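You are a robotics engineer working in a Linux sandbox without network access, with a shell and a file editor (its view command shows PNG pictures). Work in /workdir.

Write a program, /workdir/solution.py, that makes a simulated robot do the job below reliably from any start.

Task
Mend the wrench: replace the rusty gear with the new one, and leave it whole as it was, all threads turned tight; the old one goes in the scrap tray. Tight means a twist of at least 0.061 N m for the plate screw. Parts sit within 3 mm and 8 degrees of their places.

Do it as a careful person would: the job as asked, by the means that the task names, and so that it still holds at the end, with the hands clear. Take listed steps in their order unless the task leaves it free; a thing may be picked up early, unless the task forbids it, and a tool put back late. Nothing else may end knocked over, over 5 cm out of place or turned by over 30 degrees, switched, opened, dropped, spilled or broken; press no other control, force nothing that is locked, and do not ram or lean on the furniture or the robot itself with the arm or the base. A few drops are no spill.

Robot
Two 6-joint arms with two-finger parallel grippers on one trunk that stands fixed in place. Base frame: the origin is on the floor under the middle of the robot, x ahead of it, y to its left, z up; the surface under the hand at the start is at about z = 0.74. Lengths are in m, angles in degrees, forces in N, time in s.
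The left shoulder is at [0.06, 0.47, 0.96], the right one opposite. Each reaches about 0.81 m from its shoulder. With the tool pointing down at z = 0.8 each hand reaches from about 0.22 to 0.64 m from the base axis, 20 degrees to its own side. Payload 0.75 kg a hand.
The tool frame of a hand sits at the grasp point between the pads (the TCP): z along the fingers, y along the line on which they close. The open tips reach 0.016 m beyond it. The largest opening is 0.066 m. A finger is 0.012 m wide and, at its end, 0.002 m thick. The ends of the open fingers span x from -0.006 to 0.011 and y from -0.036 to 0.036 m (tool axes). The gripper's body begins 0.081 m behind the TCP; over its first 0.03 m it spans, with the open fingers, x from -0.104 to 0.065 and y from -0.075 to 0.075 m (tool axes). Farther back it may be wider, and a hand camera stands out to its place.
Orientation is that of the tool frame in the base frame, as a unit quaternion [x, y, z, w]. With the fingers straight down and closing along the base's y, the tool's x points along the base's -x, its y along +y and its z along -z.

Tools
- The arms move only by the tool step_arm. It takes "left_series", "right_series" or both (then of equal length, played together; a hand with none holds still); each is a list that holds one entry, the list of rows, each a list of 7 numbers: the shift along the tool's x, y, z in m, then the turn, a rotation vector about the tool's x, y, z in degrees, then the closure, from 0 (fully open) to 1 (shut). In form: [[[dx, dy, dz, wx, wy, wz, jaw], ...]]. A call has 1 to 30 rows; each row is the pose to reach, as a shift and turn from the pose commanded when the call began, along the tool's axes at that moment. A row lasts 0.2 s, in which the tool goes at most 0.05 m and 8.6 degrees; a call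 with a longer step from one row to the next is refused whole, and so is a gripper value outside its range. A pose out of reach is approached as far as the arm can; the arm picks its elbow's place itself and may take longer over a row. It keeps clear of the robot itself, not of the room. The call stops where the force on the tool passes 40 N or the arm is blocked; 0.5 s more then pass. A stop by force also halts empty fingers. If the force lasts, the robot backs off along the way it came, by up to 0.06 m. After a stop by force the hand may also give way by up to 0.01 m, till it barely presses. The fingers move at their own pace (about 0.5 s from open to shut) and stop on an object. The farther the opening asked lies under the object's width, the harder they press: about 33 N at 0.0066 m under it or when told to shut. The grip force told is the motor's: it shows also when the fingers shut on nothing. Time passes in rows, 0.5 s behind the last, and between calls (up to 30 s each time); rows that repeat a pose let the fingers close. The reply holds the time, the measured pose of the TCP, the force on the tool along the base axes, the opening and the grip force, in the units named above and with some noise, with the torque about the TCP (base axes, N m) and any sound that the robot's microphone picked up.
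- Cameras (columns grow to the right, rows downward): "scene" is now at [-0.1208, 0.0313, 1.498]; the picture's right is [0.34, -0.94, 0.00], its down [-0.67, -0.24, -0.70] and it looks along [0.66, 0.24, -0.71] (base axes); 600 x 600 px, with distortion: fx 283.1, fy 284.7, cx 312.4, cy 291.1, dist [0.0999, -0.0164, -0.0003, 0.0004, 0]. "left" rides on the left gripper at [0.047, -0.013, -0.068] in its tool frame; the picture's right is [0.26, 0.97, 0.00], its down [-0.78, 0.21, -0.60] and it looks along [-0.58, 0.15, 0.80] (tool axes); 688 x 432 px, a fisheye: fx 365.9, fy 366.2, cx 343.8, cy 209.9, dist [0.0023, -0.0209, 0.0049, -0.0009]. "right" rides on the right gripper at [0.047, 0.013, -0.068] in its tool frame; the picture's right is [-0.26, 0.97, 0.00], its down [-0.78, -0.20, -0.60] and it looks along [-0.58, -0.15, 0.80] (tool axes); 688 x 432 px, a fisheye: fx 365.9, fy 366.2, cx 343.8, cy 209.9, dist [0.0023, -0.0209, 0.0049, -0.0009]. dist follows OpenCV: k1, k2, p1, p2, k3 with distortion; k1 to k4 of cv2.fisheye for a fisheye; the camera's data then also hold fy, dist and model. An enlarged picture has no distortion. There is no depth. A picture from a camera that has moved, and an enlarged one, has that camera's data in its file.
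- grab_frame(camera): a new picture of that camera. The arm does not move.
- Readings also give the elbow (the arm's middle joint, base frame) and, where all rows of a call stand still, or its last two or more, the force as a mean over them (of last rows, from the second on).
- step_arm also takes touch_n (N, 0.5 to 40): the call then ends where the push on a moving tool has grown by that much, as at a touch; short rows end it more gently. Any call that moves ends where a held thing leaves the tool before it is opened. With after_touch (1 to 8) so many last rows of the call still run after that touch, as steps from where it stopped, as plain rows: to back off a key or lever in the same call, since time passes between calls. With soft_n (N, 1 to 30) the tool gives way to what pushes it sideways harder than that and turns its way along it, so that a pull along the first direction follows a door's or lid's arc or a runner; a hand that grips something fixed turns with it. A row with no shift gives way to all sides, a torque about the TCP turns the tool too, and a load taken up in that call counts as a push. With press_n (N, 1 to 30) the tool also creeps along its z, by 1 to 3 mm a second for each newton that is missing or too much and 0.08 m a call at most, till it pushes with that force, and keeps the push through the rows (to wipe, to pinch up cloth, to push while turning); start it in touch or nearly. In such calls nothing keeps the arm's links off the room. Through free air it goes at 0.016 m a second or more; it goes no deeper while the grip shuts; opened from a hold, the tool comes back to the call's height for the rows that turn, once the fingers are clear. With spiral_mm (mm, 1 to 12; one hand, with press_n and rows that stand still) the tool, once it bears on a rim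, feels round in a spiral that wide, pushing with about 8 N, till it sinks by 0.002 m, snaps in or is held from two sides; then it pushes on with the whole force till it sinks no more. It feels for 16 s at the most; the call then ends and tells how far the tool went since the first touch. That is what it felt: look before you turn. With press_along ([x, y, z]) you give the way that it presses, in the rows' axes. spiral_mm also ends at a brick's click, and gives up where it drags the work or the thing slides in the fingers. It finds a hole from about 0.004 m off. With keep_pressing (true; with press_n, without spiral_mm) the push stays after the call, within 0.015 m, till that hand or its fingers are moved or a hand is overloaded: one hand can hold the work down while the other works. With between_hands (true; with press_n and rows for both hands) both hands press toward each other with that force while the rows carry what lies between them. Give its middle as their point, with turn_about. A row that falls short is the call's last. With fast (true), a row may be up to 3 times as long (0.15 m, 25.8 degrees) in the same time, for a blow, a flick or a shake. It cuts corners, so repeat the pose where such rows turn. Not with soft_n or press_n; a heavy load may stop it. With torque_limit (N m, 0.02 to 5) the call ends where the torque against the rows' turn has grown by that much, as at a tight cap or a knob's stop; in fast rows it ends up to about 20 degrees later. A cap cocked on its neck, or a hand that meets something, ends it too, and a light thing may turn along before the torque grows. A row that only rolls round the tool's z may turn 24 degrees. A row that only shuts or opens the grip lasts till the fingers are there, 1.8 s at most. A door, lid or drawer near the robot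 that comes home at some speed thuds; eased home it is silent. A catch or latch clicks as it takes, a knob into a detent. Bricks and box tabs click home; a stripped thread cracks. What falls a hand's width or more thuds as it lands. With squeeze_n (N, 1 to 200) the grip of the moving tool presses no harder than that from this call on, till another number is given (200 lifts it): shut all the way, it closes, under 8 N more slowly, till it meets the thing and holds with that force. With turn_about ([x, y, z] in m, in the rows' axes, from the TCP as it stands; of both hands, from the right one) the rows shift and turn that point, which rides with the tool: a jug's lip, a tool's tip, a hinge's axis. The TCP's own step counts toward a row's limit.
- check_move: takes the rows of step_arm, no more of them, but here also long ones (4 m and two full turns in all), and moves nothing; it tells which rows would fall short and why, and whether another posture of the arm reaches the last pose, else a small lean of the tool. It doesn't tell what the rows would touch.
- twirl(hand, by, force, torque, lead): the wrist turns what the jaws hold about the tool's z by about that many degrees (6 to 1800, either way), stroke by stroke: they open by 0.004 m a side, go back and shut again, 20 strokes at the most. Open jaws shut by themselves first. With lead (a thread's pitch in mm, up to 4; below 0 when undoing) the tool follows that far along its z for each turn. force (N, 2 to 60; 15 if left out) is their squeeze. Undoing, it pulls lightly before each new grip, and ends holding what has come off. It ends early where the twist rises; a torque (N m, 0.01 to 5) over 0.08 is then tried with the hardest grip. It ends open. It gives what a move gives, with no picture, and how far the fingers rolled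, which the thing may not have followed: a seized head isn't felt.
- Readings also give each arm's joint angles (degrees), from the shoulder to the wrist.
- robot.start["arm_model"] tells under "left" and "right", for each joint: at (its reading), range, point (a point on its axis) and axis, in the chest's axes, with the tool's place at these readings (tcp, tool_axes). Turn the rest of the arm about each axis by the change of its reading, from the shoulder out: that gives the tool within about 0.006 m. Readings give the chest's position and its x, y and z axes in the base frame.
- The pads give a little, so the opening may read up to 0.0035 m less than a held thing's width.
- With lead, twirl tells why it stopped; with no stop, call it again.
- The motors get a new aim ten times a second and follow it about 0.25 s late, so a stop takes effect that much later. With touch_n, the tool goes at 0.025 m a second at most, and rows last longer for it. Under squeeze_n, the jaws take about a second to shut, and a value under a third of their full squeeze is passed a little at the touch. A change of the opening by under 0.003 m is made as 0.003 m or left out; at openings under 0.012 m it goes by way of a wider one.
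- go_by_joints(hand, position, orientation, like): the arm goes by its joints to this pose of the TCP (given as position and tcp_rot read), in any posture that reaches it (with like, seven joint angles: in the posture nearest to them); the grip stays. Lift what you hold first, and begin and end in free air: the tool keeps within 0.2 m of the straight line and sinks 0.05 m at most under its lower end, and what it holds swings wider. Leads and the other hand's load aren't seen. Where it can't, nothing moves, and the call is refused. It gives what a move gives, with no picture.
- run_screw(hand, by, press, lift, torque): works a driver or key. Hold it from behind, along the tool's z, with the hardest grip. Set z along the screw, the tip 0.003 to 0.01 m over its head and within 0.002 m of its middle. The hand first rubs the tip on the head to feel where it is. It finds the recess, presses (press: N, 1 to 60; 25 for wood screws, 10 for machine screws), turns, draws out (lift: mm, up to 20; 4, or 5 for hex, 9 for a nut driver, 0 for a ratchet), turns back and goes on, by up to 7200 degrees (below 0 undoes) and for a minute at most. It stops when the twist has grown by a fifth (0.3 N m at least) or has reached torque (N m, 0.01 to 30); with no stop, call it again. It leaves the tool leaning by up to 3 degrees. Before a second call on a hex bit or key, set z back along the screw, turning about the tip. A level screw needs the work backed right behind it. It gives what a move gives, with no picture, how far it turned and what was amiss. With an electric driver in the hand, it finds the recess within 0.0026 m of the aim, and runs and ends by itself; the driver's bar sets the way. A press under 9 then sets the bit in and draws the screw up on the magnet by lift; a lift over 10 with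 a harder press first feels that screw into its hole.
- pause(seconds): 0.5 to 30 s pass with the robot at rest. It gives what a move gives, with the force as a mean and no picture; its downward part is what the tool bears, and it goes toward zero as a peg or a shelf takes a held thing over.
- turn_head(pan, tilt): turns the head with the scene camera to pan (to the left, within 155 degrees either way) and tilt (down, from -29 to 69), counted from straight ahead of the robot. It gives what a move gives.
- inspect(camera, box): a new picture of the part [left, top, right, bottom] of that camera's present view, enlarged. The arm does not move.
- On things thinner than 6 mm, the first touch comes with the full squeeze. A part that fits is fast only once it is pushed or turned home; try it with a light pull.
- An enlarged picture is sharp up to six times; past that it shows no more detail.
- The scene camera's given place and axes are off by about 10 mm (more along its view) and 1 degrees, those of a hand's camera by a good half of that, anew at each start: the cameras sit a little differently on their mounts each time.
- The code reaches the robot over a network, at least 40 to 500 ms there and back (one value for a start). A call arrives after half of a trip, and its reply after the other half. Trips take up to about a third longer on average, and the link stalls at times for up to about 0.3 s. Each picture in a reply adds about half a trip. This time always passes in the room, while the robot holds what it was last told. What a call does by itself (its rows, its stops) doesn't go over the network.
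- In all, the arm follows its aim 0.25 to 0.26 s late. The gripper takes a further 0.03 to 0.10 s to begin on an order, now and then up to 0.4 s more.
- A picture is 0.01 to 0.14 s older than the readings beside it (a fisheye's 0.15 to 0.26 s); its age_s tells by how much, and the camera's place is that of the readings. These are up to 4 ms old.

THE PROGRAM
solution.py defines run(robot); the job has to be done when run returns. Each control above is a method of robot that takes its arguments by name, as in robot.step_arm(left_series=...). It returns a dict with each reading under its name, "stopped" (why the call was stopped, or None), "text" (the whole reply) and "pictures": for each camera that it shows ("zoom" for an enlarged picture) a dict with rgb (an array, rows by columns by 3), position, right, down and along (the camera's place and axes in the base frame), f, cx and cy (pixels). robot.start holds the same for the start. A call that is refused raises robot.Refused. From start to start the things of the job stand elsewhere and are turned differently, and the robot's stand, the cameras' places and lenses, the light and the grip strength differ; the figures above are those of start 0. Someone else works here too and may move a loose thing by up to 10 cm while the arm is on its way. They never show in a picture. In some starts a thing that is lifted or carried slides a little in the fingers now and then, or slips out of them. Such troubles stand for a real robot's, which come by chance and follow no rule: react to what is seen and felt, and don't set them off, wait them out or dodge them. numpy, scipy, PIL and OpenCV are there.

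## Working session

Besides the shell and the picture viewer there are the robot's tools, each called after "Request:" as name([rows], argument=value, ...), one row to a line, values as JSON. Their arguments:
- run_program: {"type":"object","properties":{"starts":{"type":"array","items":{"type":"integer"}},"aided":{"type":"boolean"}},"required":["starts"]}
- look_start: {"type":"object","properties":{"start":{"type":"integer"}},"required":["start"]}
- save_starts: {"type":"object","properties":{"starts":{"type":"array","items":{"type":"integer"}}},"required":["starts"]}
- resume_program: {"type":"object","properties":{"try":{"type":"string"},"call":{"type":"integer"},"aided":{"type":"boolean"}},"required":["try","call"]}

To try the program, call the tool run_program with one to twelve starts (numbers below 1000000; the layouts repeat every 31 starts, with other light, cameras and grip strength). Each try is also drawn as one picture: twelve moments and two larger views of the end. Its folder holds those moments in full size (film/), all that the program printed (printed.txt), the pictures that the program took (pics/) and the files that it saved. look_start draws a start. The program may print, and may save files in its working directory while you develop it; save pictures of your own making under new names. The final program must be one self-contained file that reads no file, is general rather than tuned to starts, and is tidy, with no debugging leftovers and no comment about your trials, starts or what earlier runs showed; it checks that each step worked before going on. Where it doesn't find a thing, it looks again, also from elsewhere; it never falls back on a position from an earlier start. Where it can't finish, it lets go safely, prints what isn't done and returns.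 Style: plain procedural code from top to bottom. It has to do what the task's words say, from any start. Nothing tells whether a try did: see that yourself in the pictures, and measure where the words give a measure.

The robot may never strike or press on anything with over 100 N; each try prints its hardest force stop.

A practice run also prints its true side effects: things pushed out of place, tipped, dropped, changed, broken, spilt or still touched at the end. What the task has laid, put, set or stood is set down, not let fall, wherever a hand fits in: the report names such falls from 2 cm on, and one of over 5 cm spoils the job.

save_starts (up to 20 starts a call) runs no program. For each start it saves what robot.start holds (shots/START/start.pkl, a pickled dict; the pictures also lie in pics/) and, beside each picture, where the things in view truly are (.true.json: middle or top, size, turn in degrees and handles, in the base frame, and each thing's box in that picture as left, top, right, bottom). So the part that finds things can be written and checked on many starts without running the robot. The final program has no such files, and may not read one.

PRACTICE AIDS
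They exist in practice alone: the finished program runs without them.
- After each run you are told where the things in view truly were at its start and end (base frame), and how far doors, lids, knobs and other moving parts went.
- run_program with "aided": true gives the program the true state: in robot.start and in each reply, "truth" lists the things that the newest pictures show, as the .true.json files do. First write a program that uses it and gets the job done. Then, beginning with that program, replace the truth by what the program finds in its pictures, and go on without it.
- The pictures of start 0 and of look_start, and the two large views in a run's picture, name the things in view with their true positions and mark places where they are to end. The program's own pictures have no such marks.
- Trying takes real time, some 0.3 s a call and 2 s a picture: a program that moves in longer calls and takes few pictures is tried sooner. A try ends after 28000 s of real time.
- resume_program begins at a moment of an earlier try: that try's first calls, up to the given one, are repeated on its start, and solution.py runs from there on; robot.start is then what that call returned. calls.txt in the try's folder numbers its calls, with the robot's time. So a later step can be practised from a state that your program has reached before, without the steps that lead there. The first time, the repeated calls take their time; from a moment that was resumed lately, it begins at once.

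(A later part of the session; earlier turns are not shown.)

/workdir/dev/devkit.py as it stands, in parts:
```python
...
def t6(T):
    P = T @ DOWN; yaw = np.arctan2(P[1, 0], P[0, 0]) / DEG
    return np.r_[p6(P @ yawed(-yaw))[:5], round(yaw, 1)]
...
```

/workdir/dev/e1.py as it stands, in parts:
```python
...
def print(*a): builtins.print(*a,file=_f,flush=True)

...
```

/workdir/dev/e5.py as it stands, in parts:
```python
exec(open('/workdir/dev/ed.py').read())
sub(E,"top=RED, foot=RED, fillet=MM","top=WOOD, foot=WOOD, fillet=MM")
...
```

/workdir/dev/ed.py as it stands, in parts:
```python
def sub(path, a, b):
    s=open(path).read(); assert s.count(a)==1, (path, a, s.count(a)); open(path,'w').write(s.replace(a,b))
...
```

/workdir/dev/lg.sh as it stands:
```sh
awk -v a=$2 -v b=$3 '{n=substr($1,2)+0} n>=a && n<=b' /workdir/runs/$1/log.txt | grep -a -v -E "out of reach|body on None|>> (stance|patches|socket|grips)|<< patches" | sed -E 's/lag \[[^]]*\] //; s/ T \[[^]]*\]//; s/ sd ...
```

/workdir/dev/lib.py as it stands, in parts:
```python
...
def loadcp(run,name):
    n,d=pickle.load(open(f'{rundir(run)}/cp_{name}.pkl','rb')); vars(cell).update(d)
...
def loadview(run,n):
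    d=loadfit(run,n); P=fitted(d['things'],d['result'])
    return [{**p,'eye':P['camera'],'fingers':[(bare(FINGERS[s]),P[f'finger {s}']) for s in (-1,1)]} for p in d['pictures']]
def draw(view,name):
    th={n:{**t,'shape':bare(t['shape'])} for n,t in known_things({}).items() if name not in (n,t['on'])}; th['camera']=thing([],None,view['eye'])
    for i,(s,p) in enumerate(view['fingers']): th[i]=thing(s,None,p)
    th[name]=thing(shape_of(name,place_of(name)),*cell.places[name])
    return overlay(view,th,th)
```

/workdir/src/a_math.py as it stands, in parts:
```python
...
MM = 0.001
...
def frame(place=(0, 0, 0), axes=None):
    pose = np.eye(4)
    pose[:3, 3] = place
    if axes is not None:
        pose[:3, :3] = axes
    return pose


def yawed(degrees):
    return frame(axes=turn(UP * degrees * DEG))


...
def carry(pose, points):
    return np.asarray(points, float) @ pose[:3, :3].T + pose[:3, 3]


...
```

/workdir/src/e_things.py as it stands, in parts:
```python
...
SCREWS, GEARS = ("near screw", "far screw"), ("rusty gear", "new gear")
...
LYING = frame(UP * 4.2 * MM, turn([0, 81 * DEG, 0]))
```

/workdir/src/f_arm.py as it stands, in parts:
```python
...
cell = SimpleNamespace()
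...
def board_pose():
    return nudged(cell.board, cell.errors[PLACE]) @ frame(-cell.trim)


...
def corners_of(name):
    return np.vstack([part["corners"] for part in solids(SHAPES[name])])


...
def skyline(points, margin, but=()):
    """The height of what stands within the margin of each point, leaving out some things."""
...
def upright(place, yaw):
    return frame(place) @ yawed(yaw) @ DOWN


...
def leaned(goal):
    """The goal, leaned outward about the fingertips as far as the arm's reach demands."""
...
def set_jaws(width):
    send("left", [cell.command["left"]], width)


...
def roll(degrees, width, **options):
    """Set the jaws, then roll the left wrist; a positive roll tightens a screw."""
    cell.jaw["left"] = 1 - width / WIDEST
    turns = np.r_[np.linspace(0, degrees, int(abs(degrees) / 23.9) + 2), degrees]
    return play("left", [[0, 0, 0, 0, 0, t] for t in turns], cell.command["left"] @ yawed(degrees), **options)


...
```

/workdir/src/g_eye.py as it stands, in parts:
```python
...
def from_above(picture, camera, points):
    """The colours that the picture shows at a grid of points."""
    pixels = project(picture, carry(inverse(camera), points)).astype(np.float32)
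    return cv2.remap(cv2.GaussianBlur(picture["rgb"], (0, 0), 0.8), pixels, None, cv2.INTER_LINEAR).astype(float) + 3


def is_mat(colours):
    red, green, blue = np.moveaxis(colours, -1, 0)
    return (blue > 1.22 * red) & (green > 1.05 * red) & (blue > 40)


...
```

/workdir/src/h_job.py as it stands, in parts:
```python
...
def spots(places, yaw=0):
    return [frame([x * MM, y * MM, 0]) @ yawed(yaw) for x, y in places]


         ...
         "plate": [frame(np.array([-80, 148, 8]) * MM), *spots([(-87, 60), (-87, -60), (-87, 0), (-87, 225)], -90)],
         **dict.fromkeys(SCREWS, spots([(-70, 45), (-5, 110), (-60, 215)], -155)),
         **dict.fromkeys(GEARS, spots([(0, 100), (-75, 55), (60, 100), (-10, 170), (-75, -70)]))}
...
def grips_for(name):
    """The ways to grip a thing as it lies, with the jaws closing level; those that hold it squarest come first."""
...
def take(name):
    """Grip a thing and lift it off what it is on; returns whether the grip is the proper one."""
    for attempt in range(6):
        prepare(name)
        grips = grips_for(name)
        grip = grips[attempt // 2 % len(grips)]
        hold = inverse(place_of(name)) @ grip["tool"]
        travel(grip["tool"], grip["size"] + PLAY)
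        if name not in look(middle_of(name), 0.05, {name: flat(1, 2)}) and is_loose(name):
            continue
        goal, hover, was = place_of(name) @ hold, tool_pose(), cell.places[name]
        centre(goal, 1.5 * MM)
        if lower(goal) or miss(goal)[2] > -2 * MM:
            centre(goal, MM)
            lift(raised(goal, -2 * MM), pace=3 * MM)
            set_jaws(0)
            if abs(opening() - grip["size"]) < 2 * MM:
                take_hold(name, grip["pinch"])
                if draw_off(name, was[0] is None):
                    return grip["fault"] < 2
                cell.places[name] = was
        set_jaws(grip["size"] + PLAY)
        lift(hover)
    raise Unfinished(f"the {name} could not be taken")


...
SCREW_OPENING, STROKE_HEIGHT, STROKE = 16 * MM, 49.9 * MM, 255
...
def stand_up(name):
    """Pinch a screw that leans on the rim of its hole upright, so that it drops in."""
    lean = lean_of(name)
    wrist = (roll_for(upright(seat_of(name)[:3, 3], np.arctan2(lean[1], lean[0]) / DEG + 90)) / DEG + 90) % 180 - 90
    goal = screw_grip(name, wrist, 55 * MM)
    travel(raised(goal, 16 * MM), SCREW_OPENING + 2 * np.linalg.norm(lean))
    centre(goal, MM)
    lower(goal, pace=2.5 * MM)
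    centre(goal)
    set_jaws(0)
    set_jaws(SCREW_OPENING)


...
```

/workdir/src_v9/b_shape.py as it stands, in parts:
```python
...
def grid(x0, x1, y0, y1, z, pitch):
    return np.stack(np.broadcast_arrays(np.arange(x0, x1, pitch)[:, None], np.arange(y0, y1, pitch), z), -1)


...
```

```bash
cd /workdir && cat dev/t74.py; cat dev/lib.py; cat dev/ed.py; cat dev/mk.py
```

```text
exec(open('/workdir/dev/lib.py').read())
def log(*a): pass
for run in ('042_start70','042_start75'):
    loadcp(run,'covered'); print(run)
    for xy in ((-60,215),(-65,-140),(81,-102),(45,-50),(-35,-55),(-140,50),(130,0)):
        s=''; t=time.time()
        for yaw in range(-155,205,45):
            cell.places['near screw']=(None,frame([*np.array(xy)*MM,0])@yawed(yaw)@LYING)
            try: s+=' %d:%.1f'%(yaw,grips_for('near screw')[0]['fault'])
            except Unfinished: s+=' %d:--'%yaw
        print(xy,s,'%.1fs'%((time.time()-t)/8))
import sys,pickle,json,time,glob
for f in sorted(glob.glob('/workdir/src/*.py')): exec(compile(open(f).read(),f,'exec'))
import os; os.chdir('/tmp'); exec(open('/workdir/dev/devkit.py').read()); os.chdir('/workdir')
sys.path.insert(0,'/workdir/dev')
from geo import save,tile,dots,loadpic
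np.set_printoptions(precision=2, suppress=True, linewidth=200)
def log(*a): print(*a)
DEV.verbose=False
DEV.keep=False
def oldfit(run,n): return pickle.load(open(glob.glob(f'/workdir/runs/{run}*/fit_{n:04d}.pkl')[0],'rb'))
def rect(pic,cam,pose,z,x0,x1,y0,y1,res=.1,step=5):
    P=grid(x0*MM,x1*MM,y0*MM,y1*MM,z*MM,res*MM)
    uv=project(pic,carry(inverse(cam)@pose,P)).astype(np.float32)
    im=cv2.remap((255*(pic['rgb']/255.)**.6).astype(np.uint8),uv,None,cv2.INTER_CUBIC)
    for x in range(int(np.ceil(x0/step))*step,int(x1),step):
        for y in range(int(np.ceil(y0/step))*step,int(y1),step):
            dots(im,[np.array([(y-y0)/res,(x-x0)/res])],(255,255,0) if x==0 or y%25==0 else (0,255,0),1)
    return im

def rundir(run): return glob.glob(f'/workdir/runs/{run}' if '_' in run else f'/workdir/runs/{run}_*')[0]
def loadfit(run,n,k=0):
    d=pickle.load(open(f'{rundir(run)}/fit_{n:04d}_{k}.pkl','rb')); d['pictures']=pickle.load(open(f'{rundir(run)}/pic_{n:04d}.pkl','rb'))
    for name,t in d['things'].items():
        if name.startswith('finger'):
            t['shape']=[p if t['on'] is None else {**p,**piece()} for p in FINGERS[int(name.split()[1])]]
        else: t['shape']=SHAPES.get(name,[])
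    return d
def loadcp(run,name):
    n,d=pickle.load(open(f'{rundir(run)}/cp_{name}.pkl','rb')); vars(cell).update(d)
def sheet(ims,cols=3,size=520,labels=None):
    ims=[cv2.resize(im,(size,int(size*im.shape[0]/im.shape[1])),interpolation=cv2.INTER_AREA) for im in ims]
    h=max(im.shape[0] for im in ims); W=np.zeros((h*((len(ims)+cols-1)//cols),cols*size,3),np.uint8)
    for i,im in enumerate(ims):
        if labels: cv2.putText(im,str(labels[i]),(3,14),0,.5,(255,255,0),1,cv2.LINE_AA)
        W[i//cols*h:i//cols*h+im.shape[0],i%cols*size:(i%cols+1)*size]=im
    cv2.imwrite('/workdir/pics/m.png',W[...,::-1])
def loadview(run,n):
    d=loadfit(run,n); P=fitted(d['things'],d['result'])
    return [{**p,'eye':P['camera'],'fingers':[(bare(FINGERS[s]),P[f'finger {s}']) for s in (-1,1)]} for p in d['pictures']]
def draw(view,name):
    th={n:{**t,'shape':bare(t['shape'])} for n,t in known_things({}).items() if name not in (n,t['on'])}; th['camera']=thing([],None,view['eye'])
    for i,(s,p) in enumerate(view['fingers']): th[i]=thing(s,None,p)
    th[name]=thing(shape_of(name,place_of(name)),*cell.places[name])
    return overlay(view,th,th)
def sub(path, a, b):
    s=open(path).read(); assert s.count(a)==1, (path, a, s.count(a)); open(path,'w').write(s.replace(a,b))
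def between(path, a, b, new):
    s=open(path).read(); i=s.index(a); j=s.index(b,i) if b else len(s); open(path,'w').write(s[:i]+new+s[j:])
A,B,C,D,E,F,G,H,I=['/workdir/src/'+n+'.py' for n in 'a_math b_shape c_fit d_kin e_things f_arm g_eye h_job i_run'.split()]
import sys,glob,base64,zlib,pickle
# usage: mk.py experiment.py [checkpoint.pkl ...]
src=''.join(open(f).read() for f in sorted(glob.glob('/workdir/src/*.py')))
src+=open('/workdir/dev/devkit.py').read()
B={}
for f in sys.argv[2:]:
    b=open(f,'rb').read(); n,d=pickle.loads(b); print(f,'resume at call',n,'t',d['reading']['t'])
    B[d['reading']['t']]=base64.b64encode(zlib.compress(b)).decode()
src+='BLOBS = %r\n'%B
src+=open('/workdir/dev/common.py').read()+open(sys.argv[1]).read()
open('/workdir/solution.py','w').write(src); compile(src,'s','exec')
```

```bash
cd /workdir && cat > dev/t74.py <<'E'
exec(open('/workdir/dev/lib.py').read())
def log(*a): pass
seen=set()
for run in ['042_start%d'%i for i in (70,72,73,74,76,78,79,80,81)]:
    loadcp(run,'covered'); X=round(board_pose()[0,3]/.05-.3)
    if X in seen: continue
    seen.add(X); print(run,board_pose()[:3,3].round(3), 'lean at', [(xy,round(np.linalg.norm(t6(leaned(upright([xy[0]*MM,xy[1]*MM,.017],0)))[3:5]),1)) for xy in ((0,-50),(38,-38),(25,-90),(80,-100),(130,0))])
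    for xy in ((-70,45),(-5,110),(-15,75),(-60,215),(30,90)):
        s=''; t=time.time()
        for yaw in (-170,-155,-140,-125,50,65,80,95):
            cell.places['near screw']=(None,frame([*np.array(xy)*MM,0])@yawed(yaw)@LYING)
            try: s+=' %d:%.1f'%(yaw,grips_for('near screw')[0]['fault'])
            except Unfinished: s+=' %d:--'%yaw
        print(xy,s)
E
python3 dev/t74.py
```

```text
042_start70 [0.37 0.09 0.75] lean at [((0, -50), np.float64(0.0)), ((38, -38), np.float64(0.0)), ((25, -90), np.float64(0.0)), ((80, -100), np.float64(7.0)), ((130, 0), np.float64(0.0))]
(-70, 45)  -170:6.5 -155:8.5 -140:7.5 -125:4.5 50:0.0 65:0.0 80:1.5 95:1.5
(-5, 110)  -170:0.0 -155:0.0 -140:0.0 -125:4.5 50:6.5 65:6.5 80:6.5 95:1.5
(-15, 75)  -170:0.0 -155:0.0 -140:0.5 -125:0.5 50:1.5 65:1.5 80:1.5 95:1.5
(-60, 215)  -170:5.5 -155:6.5 -140:6.5 -125:2.5 50:1.5 65:0.0 80:0.0 95:1.5
(30, 90)  -170:0.0 -155:0.5 -140:4.5 -125:5.5 50:6.5 65:6.5 80:6.5 95:6.5
042_start72 [0.47 0.09 0.75] lean at [((0, -50), np.float64(1.3)), ((38, -38), np.float64(6.0)), ((25, -90), np.float64(13.7)), ((80, -100), np.float64(26.5)), ((130, 0), np.float64(19.0))]
(-70, 45)  -170:0.0 -155:0.0 -140:0.0 -125:0.0 50:0.0 65:0.0 80:1.5 95:0.0
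(-5, 110)  -170:0.0 -155:0.0 -140:0.0 -125:4.5 50:6.5 65:6.5 80:6.5 95:1.5
(-15, 75)  -170:0.0 -155:0.0 -140:0.5 -125:0.5 50:1.5 65:1.5 80:1.5 95:1.5
(-60, 215)  -170:1.5 -155:0.5 -140:0.0 -125:0.0 50:1.5 65:0.0 80:0.0 95:0.0
(30, 90)  -170:0.0 -155:0.5 -140:4.5 -125:5.5 50:6.5 65:6.5 80:6.5 95:6.5
042_start73 [0.41 0.09 0.75] lean at [((0, -50), np.float64(0.0)), ((38, -38), np.float64(0.0)), ((25, -90), np.float64(3.0)), ((80, -100), np.float64(14.5)), ((130, 0), np.float64(5.8))]
(-70, 45)  -170:0.5 -155:1.5 -140:0.5 -125:0.0 50:0.0 65:0.0 80:1.5 95:0.5
(-5, 110)  -170:0.0 -155:0.0 -140:0.5 -125:4.5 50:6.5 65:6.5 80:6.5 95:1.5
(-15, 75)  -170:0.0 -155:0.0 -140:0.5 -125:0.5 50:1.5 65:1.5 80:1.5 95:1.5
(-60, 215)  -170:2.5 -155:0.5 -140:0.0 -125:0.0 50:1.5 65:0.0 80:0.0 95:0.5
(30, 90)  -170:0.0 -155:0.5 -140:4.5 -125:5.5 50:6.5 65:6.5 80:6.5 95:6.5
```

```bash
cd /workdir && cp -r src src_v10 && cat > /tmp/e.py <<'E'
exec(open('/workdir/dev/ed.py').read())
sub(H,'spots([(-70, 45), (-5, 110), (-60, 215)], -155))','spots([(-15, 75)], -160) + spots([(-70, 45), (-60, 215)], 62))')
sub(H,'''    set_jaws(0)
    set_jaws(SCREW_OPENING)


def stick_in''','''    roll(0, 0, squeeze_n=3)
    roll(0, SCREW_OPENING, squeeze_n=200)


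def stick_in''')
sub(H,'"""Pinch a screw that leans on the rim of its hole upright, so that it drops in."""','"""Gently pinch a screw that leans on the rim of its hole upright, so that it drops in."""')
E
python3 /tmp/e.py; cat > dev/t77.py <<'E'
exec(open('/workdir/dev/lib.py').read())
def log(*a): pass
from multiprocessing import Pool
def one(a):
    run,i=a; loadcp(run,'covered'); draw=np.random.default_rng(i)
    while True:
        xy=np.array([draw.uniform(-100,60),draw.uniform(-110,180)]); yaw=draw.uniform(-180,180)
        P=frame([*xy*MM,0])@yawed(yaw)@LYING
        pts=carry(P,corners_of('near screw'))
        if skyline(pts,.5*MM,SCREWS).max()<=0: break
    d=min(m for m in list(range(1,40,2))+[999] if skyline(pts,m*MM,SCREWS).max()>0)
    cell.places['near screw']=(None,P); t=time.time()
    try: f=grips_for('near screw')[0]['fault']
    except Unfinished: f=None
    return run[-2:],xy.round(),round(yaw),d,f,time.time()-t
R=Pool(8).map(one,[(r,i) for r in ('042_start70','042_start73','042_start72') for i in range(60)])
print('ok',np.mean([r[4] is not None for r in R]),'proper',np.mean([r[4] is not None and r[4]<2 for r in R]),'time',max(r[5] for r in R))
print(' | '.join('%s %s %d d%d'%r[:4] for r in R if r[4] is None))
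E
nproc; python3 dev/t77.py
```

```text
2
ok 0.9277777777777778 proper 0.37222222222222223 time 13.3983314037323
70 [ 39. -27.] 37 d3 | 70 [16. 48.] -95 d3 | 73 [ 39. -27.] 37 d3 | 73 [ 35. -63.] 21 d9 | 73 [ 51. -21.] -88 d5 | 73 [16. 48.] -95 d3 | 72 [ 39. -27.] 37 d3 | 72 [ 53. -50.] 118 d25 | 72 [ 35. -63.] 21 d9 | 72 [ 45. -90.] 62 d25 | 72 [ 45. -88.] -82 d29 | 72 [ 51. -21.] -88 d5 | 72 [16. 48.] -95 d3
```

```bash
cd /workdir && sh dev/lg.sh 045_start132 383 900 170 | grep -v -E "steer|follow|fit |make_out" | head -24;  grep -a "<< patches" runs/045_start132/log.txt | sed 's/array//g; s/ \+/ /g' | tail -8 | cut -c1-200; cat dev/show.py
```

```text
[383] plate on body [ 0.26 0.14 28. 0. 0. -0.15]
[383] identify pawl True 3 guesses 0.2s [0 1 2] [166. 163. 162.] [ 0.39 -29.26 0. 0. 0. -0.09] 89%/336
[383] identify near screw False 50 guesses 4.2s [ 0 1 10 13] [-29. -29. -31. -33.] [-12.94 -49.08 4.94 -1.59 -0.93 -0.09] 22%/163
[383] << inspect_screws ['near screw']
[383] >> take near screw 
[383] >> find tray {'sides': 1}
[387] identify tray True 1 guesses 0.0s [0] [75.] [ 75.36 215.23 0.45 0.56 -0.21 180. ] 96%/134
[387] >> find new gear {'sides': 1}
[391] identify new gear True 12 guesses 0.2s [ 9 8 10 11] [102. 47. 45. 30.] [-88.02 -11.06 0. 0. 0. 67.4 ] 93%/190
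[391] >> find near screw 
[399] identify near screw False 12 guesses 0.6s [7 0 1 4] [ -0. -3. -10. -10.] [ 18.27 -63.06 4.5 0. 180. 0. ] 0%/0
[403] identify near screw False 12 guesses 0.8s [8 5 7 6] [ 6. -12. -13. -16.] [ 10.88 -48.1 36.51 0.52 178.75 -4.22] 46%/93
[408] identify near screw False 12 guesses 1.0s [2 5 8 6] [ 8. -13. -18. -22.] [ 16.25 -55.75 36.47 1.57 179.33 2.16] 47%/119
[408] identify near screw False 30 guesses 2.8s [24 25 22 23] [-0. -0. -0. -0.] [-11.23 -38.56 9.45 -59.97 28.87 96.23] 0%/0
[428] Traceback (most recent call last):
[429] truth ratchet pawl (1 -29 6) y0 t0; gear (-88 -11 0) y-23 t0; plate (0 -17 28) y0 t0; plate screw (-62 -52 -4) y42 t80; plate screw (12 -49 25) y144 t0; lever (-68 
[30] << patches [([ 72.5 , 217.25, 180. ])]
[30] << patches [([-86.2 , -12.4 , 63.43])]
[408] << patches []
[412] << patches []
[416] << patches []
[420] << patches []
[424] << patches []
[428] << patches []
exec(open('/workdir/dev/lib.py').read())
# show.py cols size run:n[:k] ...
ims=[];L=[]
for a in sys.argv[3:]:
    r,n,*k=a.split(':'); P=pickle.load(open(f'{rundir(r)}/pic_{int(n):04d}.pkl','rb'))
    ims.append((255*(P[int(k[0]) if k else -1]['rgb']/255.)**.7).astype(np.uint8)); L.append(a)
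sheet(ims,int(sys.argv[1]),int(sys.argv[2]),L)
```

```bash
cd /workdir && python3 dev/show.py 3 430 045_start132:420 045_start132:424 045_start132:408:0
```

```text
(no output)
```

View /workdir/pics/m.png

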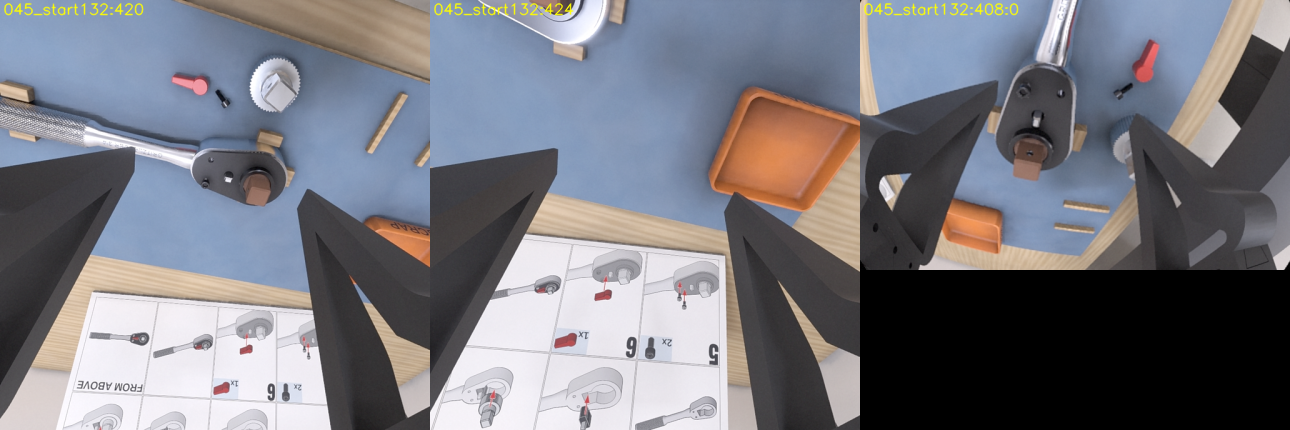

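```bash
cd /workdir && cat > /tmp/t.py <<'E'
exec(open('/workdir/dev/lib.py').read())
loadcp('045_start132','undone')
v=loadview('045_start132',420)[0]
pts=grid(-.075,-.05,-.064,-.04,4.5*MM,1.5*MM)
allc=from_above(v,v['eye'],grid(-0.19, 0.19, -0.25, 0.32,4.5*MM,1.5*MM)); m=np.median(allc[is_mat(allc)])
c=from_above(v,v['eye'],pts)
print((c.mean(-1)/m*10).astype(int)); print((np.log(c[...,0]/c[...,2])*10).round().astype(int))
E
python3 /tmp/t.py
```

```text
[[ 7  8  9  9  9  9  9  9  9  9  9  9  9  9  9  9]
 [ 7  8  9  9  9  9  9  9  9  9  9  9  9  9  9  9]
 [ 7  8  8  8  8  8  8  9  9  9  9  9  9  9  9  9]
 [ 7  8  8  8  8  8  8  8  8  9  9  9  9  9  9  9]
 [ 7  8  8  8  7  6  7  8  8  8  8  9  9  9  9  9]
 [ 8  8  8  7  4  2  4  6  7  8  8  8  8  8  8  9]
 [ 8  8  8  6  3  0  1  3  6  7  7  8  8  8  8  8]
 [ 8  8  8  8  6  2  0  1  3  5  6  7  7  7  8  8]
 [ 8  8  9  9  8  6  3  1  1  2  4  5  5  6  7  8]
 [ 8  9  9  9  9  8  7  3  1  2  3  2  3  5  7  8]
 [ 8  9  9  9  9  9  8  7  4  5  6  3  2  3  6  8]
 [ 9  9  9  9  9  9  8  8  7  6  8  8  4  5  7  7]
 [ 9  9  9  9  9  9  9  8  7  4  5  9  8  6  7  7]
 [ 9  9  9  9  9  9  9  9  8  6  4  6  7  7  7  7]
 [ 9  9  9  9  9  9  9  9  9  8  7  7  7  7  7  8]
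 [10 10 10  9  9  9  9  9  9  9  8  8  8  8  8  8]
 [10 10 10  9  9  9  9  9  9  9  9  8  8  8  8  8]]
[[-4 -4 -5 -5 -5 -5 -5 -5 -4 -5 -5 -5 -5 -5 -5 -5]
 [-4 -4 -5 -5 -5 -5 -4 -4 -5 -5 -5 -5 -5 -5 -5 -5]
 [-4 -4 -5 -5 -5 -5 -5 -4 -4 -4 -5 -4 -4 -5 -5 -5]
 [-5 -5 -5 -5 -4 -4 -4 -5 -5 -4 -5 -4 -4 -5 -5 -5]
 [-5 -5 -4 -4 -4 -4 -4 -4 -4 -4 -4 -4 -4 -5 -5 -5]
 [-5 -5 -5 -4 -3 -4 -5 -4 -4 -5 -5 -5 -4 -5 -5 -5]
 [-5 -5 -5 -4 -5 -6 -6 -5 -4 -4 -4 -4 -5 -4 -5 -5]
 [-5 -5 -5 -4 -4 -6 -7 -6 -5 -4 -4 -4 -4 -5 -5 -5]
 [-5 -5 -5 -5 -4 -5 -5 -7 -7 -6 -4 -4 -4 -4 -4 -5]
 [-5 -5 -5 -5 -5 -5 -4 -5 -6 -5 -4 -3 -4 -5 -5 -5]
 [-5 -5 -5 -5 -5 -5 -4 -4 -4 -3 -1 -1 -3 -5 -4 -5]
 [-5 -5 -5 -5 -5 -5 -5 -5 -4 -3 -1 -1 -2 -4 -4 -4]
 [-4 -5 -5 -5 -5 -5 -5 -5 -4 -4 -2 -1 -3 -4 -4 -4]
 [-5 -5 -5 -5 -5 -5 -5 -5 -5 -5 -5 -4 -4 -4 -4 -5]
 [-5 -5 -5 -5 -5 -5 -5 -5 -5 -5 -5 -5 -5 -5 -5 -4]
 [-5 -5 -5 -5 -5 -5 -5 -5 -5 -5 -5 -5 -5 -5 -5 -5]
 [-5 -5 -5 -5 -5 -5 -5 -5 -5 -5 -5 -5 -5 -5 -5 -5]]
```

```bash
cd /workdir && for r in 74 75 77; do ls runs/042_start$r | grep -E "pic_03[6-9]" | tr '\n' ' '; echo; done; grep -a -E "truth" runs/042_start7[57]/log.txt | cut -c1-330; ls runs/*/drop_*.pkl | wc -l; ls runs/*/drop_*.pkl | head -50 | tr '\n' ' '
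```

```text
pic_0362.pkl pic_0366.pkl pic_0370.pkl pic_0374.pkl pic_0378.pkl pic_0383.pkl pic_0387.pkl pic_0391.pkl pic_0395.pkl 
pic_0368.pkl pic_0372.pkl pic_0376.pkl pic_0380.pkl pic_0384.pkl pic_0389.pkl pic_0394.pkl 
pic_0373.pkl pic_0377.pkl pic_0381.pkl pic_0385.pkl pic_0389.pkl pic_0394.pkl pic_0398.pkl 
runs/042_start75/log.txt:[697]    truth ratchet pawl (0 -29 6) y0 t0; gear (0 1 6) y0 t0; plate (0 -18 28) y0 t0; plate screw (12 -51 23) y-122 t24; lever (-69 -79 0) y0 t0; rusty gear (74 216 4) y90 t0; wrench body (0 -118 0) y0 t0; scrap tray (75 215 0) y0 t0
runs/042_start77/log.txt:[664]    truth ratchet pawl (-0 -28 6) y0 t0; gear (90 -40 0) y108 t0; plate (-50 86 -2) y0 t9; plate screw (-62 54 -1) y120 t31; plate screw (-23 50 0) y-106 t180; lever (-69 -79 0) y1 t0; rusty gear (-0 1 6) y0 t0; wrench body (-0 -118 0) y0 t0; scrap tray (75 215 0) y0 t0
7
runs/031_start0/drop_lever2.pkl runs/031_start0/drop_new0.pkl runs/031_start4/drop_lever2.pkl runs/031_start4/drop_new0.pkl runs/031_start7/drop_lever0.pkl runs/031_start7/drop_new1.pkl runs/031_start8/drop_lever2.pkl 
```

```bash
cd /workdir && python3 dev/show.py 4 300 042_start74:370 042_start74:374 042_start74:378 042_start74:383 042_start75:376 042_start75:380 042_start75:384 042_start75:389 042_start77:381 042_start77:385 042_start77:389 042_start77:394; cat src/c_fit.py
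```

```text
# ---------------------------------------------------------------- fitting shapes to pictures

def edge_strength(strip, look):
    """How much each place along the strips (inside to outside) looks like the wanted edge, 0 to 1."""
    slope = gaussian_filter1d(strip, 1.0, axis=1, order=1, mode="nearest")
    padded = np.pad(strip, ((0, 0), (3, 3), (0, 0)), mode="edge")
    inner, outer = padded[:, :-6] + 4, padded[:, 6:] + 4
    level = np.maximum(inner.mean(2), outer.mean(2)) + 12
    red, green, blue = np.moveaxis(slope, 2, 0)
    warm_in, warm_out = (np.log(c[..., 0] / c[..., 2]) for c in (inner, outer))
    red_in = np.log(inner[..., 0] / inner[..., 1])
    size = np.linalg.norm(slope, axis=2) / np.sqrt(3)
    choices = {WARM: (0.6 * (blue - red), (warm_in > 0.05) & (warm_out < np.maximum(warm_in - 0.5, 0.05))),
               MAT: (0.6 * (red - blue), (warm_in < -0.1) & (warm_out > warm_in + 0.2)),
               RED: (0.6 * (green - red), (red_in > 0.55) & (inner[..., 0] > 35)),
               DARK: (slope.mean(2), True), ANY: (size, True)}
    response = np.zeros(size.shape)
    strength = np.zeros(size.shape)
    for kind, (value, fits) in choices.items():
        rows = look == kind
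        response[rows] = value[rows]
        contrast = np.maximum(value * fits / level, 0)[rows]
        strength[rows] = contrast ** 2 / (contrast ** 2 + 0.06 ** 2)
    return response, strength


def edge_candidates(image, pixels, normals, look, reach):
    """For each sample, the offsets (px) and strengths of the likeliest edges along its normal."""
    steps = np.arange(-reach - 2, reach + 3)
    across = normals[:, ::-1] * [1, -1]
    strip = 0
    for aside in (-2, -1, 0, 1, 2):
        at = (pixels + aside * across)[:, None] + steps[:, None] * normals[:, None]
        strip = strip + cv2.remap(image, at.astype(np.float32), None, cv2.INTER_LINEAR,
                                  borderMode=cv2.BORDER_REPLICATE) / 5
    response, strength = edge_strength(strip, look)
    strength[(response < maximum_filter1d(response, 3, axis=1)) | (strength < 0.08)] = 0
    strength[:, :2] = strength[:, -2:] = 0
    best = np.clip(np.argsort(-strength, 1)[:, :4], 1, len(steps) - 2)
    left, mid, right = (np.take_along_axis(response, best + i, 1) for i in (-1, 0, 1))
    fine = np.clip(0.5 * (right - left) / np.maximum(2 * mid - left - right, 1e-6), -0.5, 0.5)
    return steps[best] + fine, np.take_along_axis(strength, best, 1)


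def samples_in_view(picture, camera, shape, pose, blockers):
    """The edge samples that the picture should show, with their pixels, normals and pixel gradients."""
    if not shape:
        return None
    eye = camera[:3, 3]
    points, tangent, out, look = facing_edges(shape, pose, eye)
    back = inverse(camera)
    pixels = project(picture, carry(back, points))
    size = np.array(picture["rgb"].shape[1::-1])
    index = np.flatnonzero((look != NONE) & np.all((pixels > 4) & (pixels < size - 5), 1)
                           & (carry(back, points)[:, 2] > 0.01))
    margin = np.linalg.norm(points[index] - eye, axis=1)[:, None] * 3 / picture["f"] * out[index]
    lifted = points[index] + 1.5 * MM * unit(eye - points[index])
    covered = np.zeros(len(index), bool)
    for other, other_pose in blockers:
        outside, inside = np.split(hidden(np.vstack([lifted + margin, lifted - margin]), eye, other, other_pose), 2)
        covered |= outside if other_pose is pose else outside | inside
    index = index[~covered]
    if not len(index):
        return None
    points, pixels = points[index], pixels[index]
    slopes = np.stack([project(picture, carry(back, points + 1e-5 * axis)) - pixels for axis in np.eye(3)], 2) / 1e-5
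    normals = unit(np.einsum("nij,nj->ni", slopes, tangent[index]))[:, ::-1] * [1, -1]
    normals *= np.sign(np.einsum("ni,nij,nj->n", normals, slopes, out[index]))[:, None]
    keep = np.sort(np.unique(np.c_[pixels // 4, np.round(normals)].astype(int), axis=0, return_index=True)[1])
    return {"points": points[keep], "pixels": pixels[keep], "normals": normals[keep],
            "look": look[index][keep], "gradient": np.einsum("ni,nij->nj", normals, slopes)[keep]}


def settle(rows, offsets, strengths, step, widths):
    """Soft matching of samples to edges, from wide to narrow; step is in units of the prior."""
    for width in widths:
        miss = offsets - (rows @ step)[:, None]
        weight = strengths * np.exp(-0.5 * (miss / width) ** 2)
        weight /= weight.sum(1, keepdims=True) + 0.25
        noise = max(2.0, width) ** 2
        normal = rows.T @ (rows * weight.sum(1)[:, None]) / noise + np.eye(len(step))
        step = np.linalg.solve(normal, rows.T @ (weight * offsets).sum(1) / noise)
    miss = offsets - (rows @ step)[:, None]
    match = (strengths * np.exp(-0.5 * (miss / widths[-1]) ** 2)).max(1)
    return step, normal, match


def best_step(rows, offsets, strengths, step, doubt):
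    """The step that puts most samples on edges, tried from several draws of the prior."""
    widths = np.geomspace(max(doubt / 2, 1.5), 1.0, 9)
    starts = [step]
    if doubt > 3:
        draws = np.random.default_rng(0).normal(size=(1500, len(step)))
        some = slice(None, None, len(rows) // 250 + 1)
        miss = offsets[some] - (draws @ rows[some].T)[:, :, None]
        score = (strengths[some] / (1 + (miss / (doubt / 4)) ** 2)).max(2).sum(1)
        starts += list(draws[np.argsort(-score)[:8]])
    results = [settle(rows, offsets, strengths, s, widths if i == 0 else widths[2:]) for i, s in enumerate(starts)]
    return max(results, key=lambda r: r[2].sum() - r[0] @ r[0])


def root_of(covariance):
    values, vectors = np.linalg.eigh(covariance)
    keep = values > 1e-12
    return vectors[:, keep] * np.sqrt(values[keep])


def poses_after(things, roots, step):
    """Each thing's pose on the board after the step, and the axes of what it is on."""
    poses, axes = {None: frame()}, {}
    while len(axes) < len(things):
        for name, thing in things.items():
            if name not in poses and thing["on"] in poses:
                poses[name] = poses[thing["on"]] @ nudged(thing["pose"], roots[name] @ step)
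                axes[name] = poses[thing["on"]][:3, :3]
    return poses, axes


def pixel_slopes(seen, name, things, roots, poses, axes):
    """How the samples move across their edges with the step, if they are fixed to this thing."""
    rows = 0
    while name is not None:
        lever = np.cross(seen["points"] - poses[name][:3, 3], seen["gradient"])
        rows = rows + np.hstack([seen["gradient"] @ axes[name], lever @ axes[name]]) @ roots[name]
        name = things[name]["on"]
    return rows


def fit(pictures, things):
    """Fit the poses of the things to pictures taken by the thing named "camera", or from their own "eye".

    A thing has a shape, the name of the thing it is on, its pose there and a doubt (covariance).
    Returns for each its pose and doubt, how many samples were shown, and the share that met an edge.
    """
    images = [p["rgb"].astype(np.float32) for p in pictures]
    roots = dict(zip(things, np.split(block_diag(*[root_of(t["doubt"]) for t in things.values()]), len(things))))
    step = np.zeros(roots["camera"].shape[1])
    normal, owners, match, doubt = np.eye(len(step)), np.array([""]), np.zeros(1), None
    for _ in range(7):
        poses, axes = poses_after(things, roots, step)
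        blockers = [(t["shape"], poses[n]) for n, t in things.items() if t["shape"]]
        batches = []
        for picture, image in zip(pictures, images):
            for name, thing in things.items():
                seen = samples_in_view(picture, picture.get("eye", poses["camera"]), thing["shape"], poses[name],
                                       blockers + picture.get("fingers", []))
                if seen:
                    rows, own = (pixel_slopes(seen, n, things, roots, poses, axes) for n in (name, "camera"))
                    batches.append((name, image, seen, rows - own))
        if not batches:
            break
        rows = np.vstack([b[3] for b in batches])
        owners = np.concatenate([[b[0]] * len(b[3]) for b in batches])
        doubts = [doubt or np.median(np.linalg.norm(b[3], axis=1)) for b in batches]
        found = [edge_candidates(image, seen["pixels"], seen["normals"], seen["look"], int(np.clip(2.5 * d, 5, 90)))
                 for (_, image, seen, _), d in zip(batches, doubts)]
        offsets = np.vstack([f[0] for f in found]) + (rows @ step)[:, None]
        before = step
        step, normal, match = best_step(rows, offsets, np.vstack([f[1] for f in found]), step, max(doubts))
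        moved = np.abs(rows @ (step - before)).max()
        if moved < 1 and max(doubts) <= 3:
            break
        doubt = min(max(doubts) / 2, max(moved / 3, 2))
    covariance = np.linalg.inv(normal)
    return {name: {"pose": nudged(thing["pose"], roots[name] @ step),
                   "doubt": roots[name] @ covariance @ roots[name].T,
                   "shown": int(np.sum(owners == name)),
                   "share": np.sum(match[owners == name] > 0.2) / max(np.sum(owners == name), 20)}
            for name, thing in things.items()}
```

View /workdir/pics/m.png

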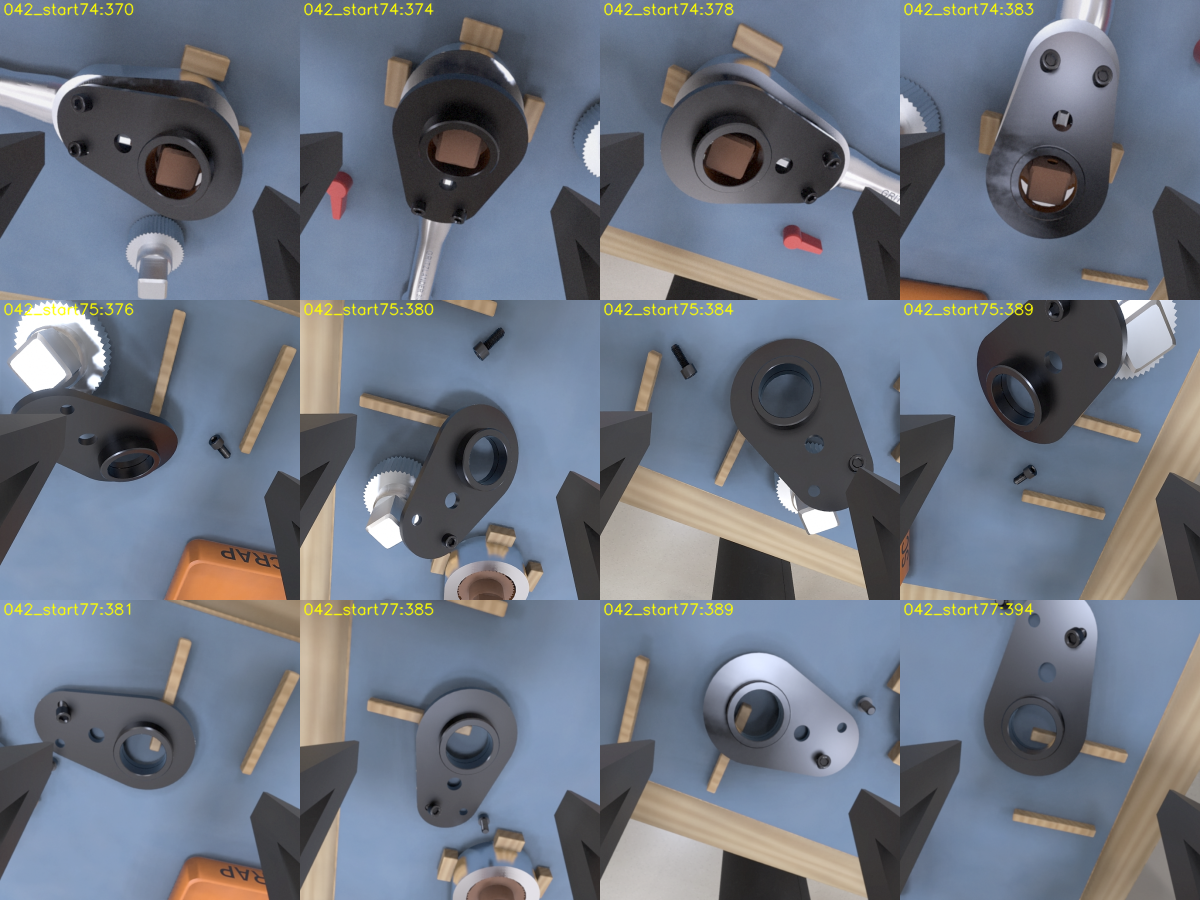

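```bash
cd /workdir && cat src/b_shape.py; sed -n 1,100p src/a_math.py
```

```text
# ---------------------------------------------------------------- shapes
# A shape is a list of pieces. A piece has edge samples (point, tangent, the normals of the two
# faces that meet there, fillet, look as an outline, look as a crease) and may hide what is behind it.

NONE, WARM, MAT, RED, DARK, ANY = range(6)


def disc(radius, count=48):
    angle = (np.arange(count) + 0.5) * 2 * np.pi / count
    return radius * np.stack([np.cos(angle), np.sin(angle)], 1)


def oblong(x0, x1, y0, y1):
    return np.array([[x0, y0], [x1, y0], [x1, y1], [x0, y1]])


def grid(x0, x1, y0, y1, z, pitch):
    return np.stack(np.broadcast_arrays(np.arange(x0, x1, pitch)[:, None], np.arange(y0, y1, pitch), z), -1)


def pear(big, small, length):
    """The outline round a circle at the origin and a smaller one that lies length along -y."""
    lean = np.arcsin((big - small) / length)
    head = np.linspace(-lean, np.pi + lean, 40)
    tail = np.linspace(np.pi + lean, 2 * np.pi - lean, 30)
    return np.vstack([big * np.stack([np.cos(head), np.sin(head)], 1),
                      small * np.stack([np.cos(tail), np.sin(tail)], 1) - [0, length]])


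def edge(a, b, first, second, outline, crease=NONE, fillet=0.0, pitch=1.5 * MM):
    a, b = np.asarray(a, float), np.asarray(b, float)
    count = int(np.linalg.norm(b - a) / pitch + 0.437) or 1
    points = a + (np.arange(count)[:, None] + 0.5) / count * (b - a)
    rest = np.r_[unit(b - a), first, second, fillet, outline, crease]
    return np.hstack([points, np.tile(rest, (count, 1))])


def piece(edges=(), corners=None):
    part = {"edges": np.vstack([np.zeros((0, 15)), *edges])}
    if corners is not None:
        part.update(corners=corners, planes=np.unique(ConvexHull(corners).equations.round(7), axis=0),
                    middle=corners.mean(0), reach=np.linalg.norm(corners - corners.mean(0), axis=1).max())
    return part


def bare(shape):
    """The shape without edges: it only hides what is behind it."""
    return [{**part, **piece()} for part in shape]


def solids(shape):
    return [part for part in shape if "corners" in part]


def prism(outline, z0, z1, top=NONE, side=NONE, foot=NONE, crease=NONE, fillet=0.0, pitch=1.5 * MM):
    """An upright convex prism; top, side, foot and crease tell how those edges look."""
    along = unit(np.roll(outline, -1, 0) - outline)
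    normal = np.stack([along[:, 1], -along[:, 0], 0 * along[:, 0]], 1)
    before = np.roll(normal, 1, 0)
    core = outline - fillet * ((normal + before) / (1 + np.sum(normal * before, 1))[:, None])[:, :2]
    low, high = z0 + fillet, z1 - fillet
    edges = []
    for a, b, n, m in zip(core, np.roll(core, -1, 0), normal, before):
        edges.append(edge([*a, high], [*b, high], UP, n, top, crease, fillet, pitch))
        edges.append(edge([*a, low], [*b, low], -UP, n, foot, NONE, fillet, pitch))
        edges.append(edge([*a, low], [*a, high], m, n, side, NONE, fillet, pitch))
    edges = [e for e in edges if e[0, 13] or e[0, 14]]
    return piece(edges, np.array([[*p, z] for p in outline for z in (z0, z1)]))


def line_on_top(outline, z, look, pitch=1.5 * MM, closed=True):
    """A level line, such as a hole's rim; look tells how its inside differs from its outside."""
    edges = []
    for a, b in list(zip(outline, np.roll(outline, -1, 0)))[:None if closed else -1]:
        out = unit(np.array([b[1] - a[1], a[0] - b[0], 0]))
        edges.append(edge([*a, z], [*b, z], UP, unit(UP + 0.01 * out), NONE, look, 0.0, pitch))
    return piece(edges)


def facing_edges(shape, pose, eye):
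    """The edge samples of a shape that face the eye: points, tangents, outward directions, looks."""
    table = np.vstack([p["edges"] for p in shape])
    points, tangent, first, second = (table[:, i:i + 3] for i in (0, 3, 6, 9))
    sight = unit(carry(inverse(pose), eye) - points)
    a, b = np.sum(sight * first, 1), np.sum(sight * second, 1)
    outline = (a > 0) != (b > 0)
    look = np.where(outline, table[:, 13], np.where(a > 0, table[:, 14], NONE)).astype(int)
    out = unit(np.cross(tangent, sight))
    out *= np.sign(np.sum(out * np.where(outline[:, None], first + second, second - first), 1))[:, None]
    points = points + table[:, 12:13] * np.where(outline[:, None], out, unit(first + second))
    return carry(pose, points), tangent @ pose[:3, :3].T, out @ pose[:3, :3].T, look


def hidden(points, eye, shape, pose):
    """Which points lie behind the shape, seen from the eye."""
    back = inverse(pose)
    points, eye = carry(back, points), carry(back, eye)
    ray = eye - points
    sight = unit(ray)
    result = np.zeros(len(points), bool)
    for part in solids(shape):
        to_eye = eye - part["middle"]
        near = np.flatnonzero((sight @ to_eye) ** 2 > to_eye @ to_eye - part["reach"] ** 2)
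        if not len(near):
            continue
        height = points[near] @ part["planes"][:, :3].T + part["planes"][:, 3]
        rate = ray[near] @ part["planes"][:, :3].T + 1e-15
        crossing = -height / rate
        enter = np.where(rate < 0, crossing, 0).max(1, initial=0)
        leave = np.where(rate > 0, crossing, 1).min(1, initial=1)
        result[near] |= enter < leave
    return result

from types import SimpleNamespace

import cv2
import numpy as np
from scipy.linalg import block_diag
from scipy.ndimage import gaussian_filter, gaussian_filter1d, maximum_filter, maximum_filter1d
from scipy.signal import fftconvolve
from scipy.spatial import ConvexHull
from scipy.spatial.transform import Rotation

MM = 0.001
DEG = np.pi / 180
UP = np.array([0.0, 0.0, 1.0])


# ---------------------------------------------------------------- poses

def turn(vector):
    return Rotation.from_rotvec(vector).as_matrix()


def turn_vector(matrix):
    return Rotation.from_matrix(matrix[:3, :3]).as_rotvec()


def frame(place=(0, 0, 0), axes=None):
    pose = np.eye(4)
    pose[:3, 3] = place
    if axes is not None:
        pose[:3, :3] = axes
    return pose


def yawed(degrees):
    return frame(axes=turn(UP * degrees * DEG))


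def heading(pose):
    """The yaw of a pose, going by its y axis, in degrees."""
    return np.arctan2(-pose[0, 1], pose[1, 1]) / DEG


def inverse(pose):
    return frame(-pose[:3, :3].T @ pose[:3, 3], pose[:3, :3].T)


def carry(pose, points):
    return np.asarray(points, float) @ pose[:3, :3].T + pose[:3, 3]


def nudged(pose, step):
    """The pose shifted, and turned about its own origin, along its parent's axes."""
    return frame(pose[:3, 3] + step[:3], turn(step[3:]) @ pose[:3, :3])


def gap(goal, pose):
    """The step that nudges pose onto goal."""
    return np.r_[goal[:3, 3] - pose[:3, 3], turn_vector(goal[:3, :3] @ pose[:3, :3].T)]


def unit(vectors):
    return vectors / (np.linalg.norm(vectors, axis=-1, keepdims=True) + 1e-12)


def squared_up(axes):
    u, _, v = np.linalg.svd(axes)
    return u @ v


def spread(shift_mm, turn_deg):
    """A pose covariance from standard deviations, one number or three for each half."""
    return np.diag(np.r_[np.ones(3) * shift_mm * MM, np.ones(3) * turn_deg * DEG] ** 2)


# ---------------------------------------------------------------- cameras

def told_camera(picture):
    axes = np.array([picture["right"], picture["down"], picture["along"]]).T
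    return frame(picture["position"], squared_up(axes))


def project(picture, points):
    """Pixels of points given in the camera's own axes."""
    x, y, z = np.moveaxis(np.asarray(points, float), -1, 0)
    k = picture.get("dist")
    if picture.get("model") == "fisheye":
        r = np.hypot(x, y) + 1e-12
        angle = np.arctan2(r, z)
        scale = angle * np.polyval([k[3], k[2], k[1], k[0], 1], np.minimum(angle, 1.3) ** 2) / r
        x, y = x * scale, y * scale
    else:
        x, y = x / np.maximum(z, 1e-4), y / np.maximum(z, 1e-4)
        if k is not None:
            r2 = np.minimum(x * x + y * y, 3.0)
            scale = np.polyval([k[4], k[1], k[0], 1], r2)
            x, y = (x * scale + 2 * k[2] * x * y + k[3] * (r2 + 2 * x * x),
                    y * scale + 2 * k[3] * x * y + k[2] * (r2 + 2 * y * y))
    return np.stack([picture["f"] * x + picture["cx"] - 0.5,
                     picture.get("fy", picture["f"]) * y + picture["cy"] - 0.5], -1)
```

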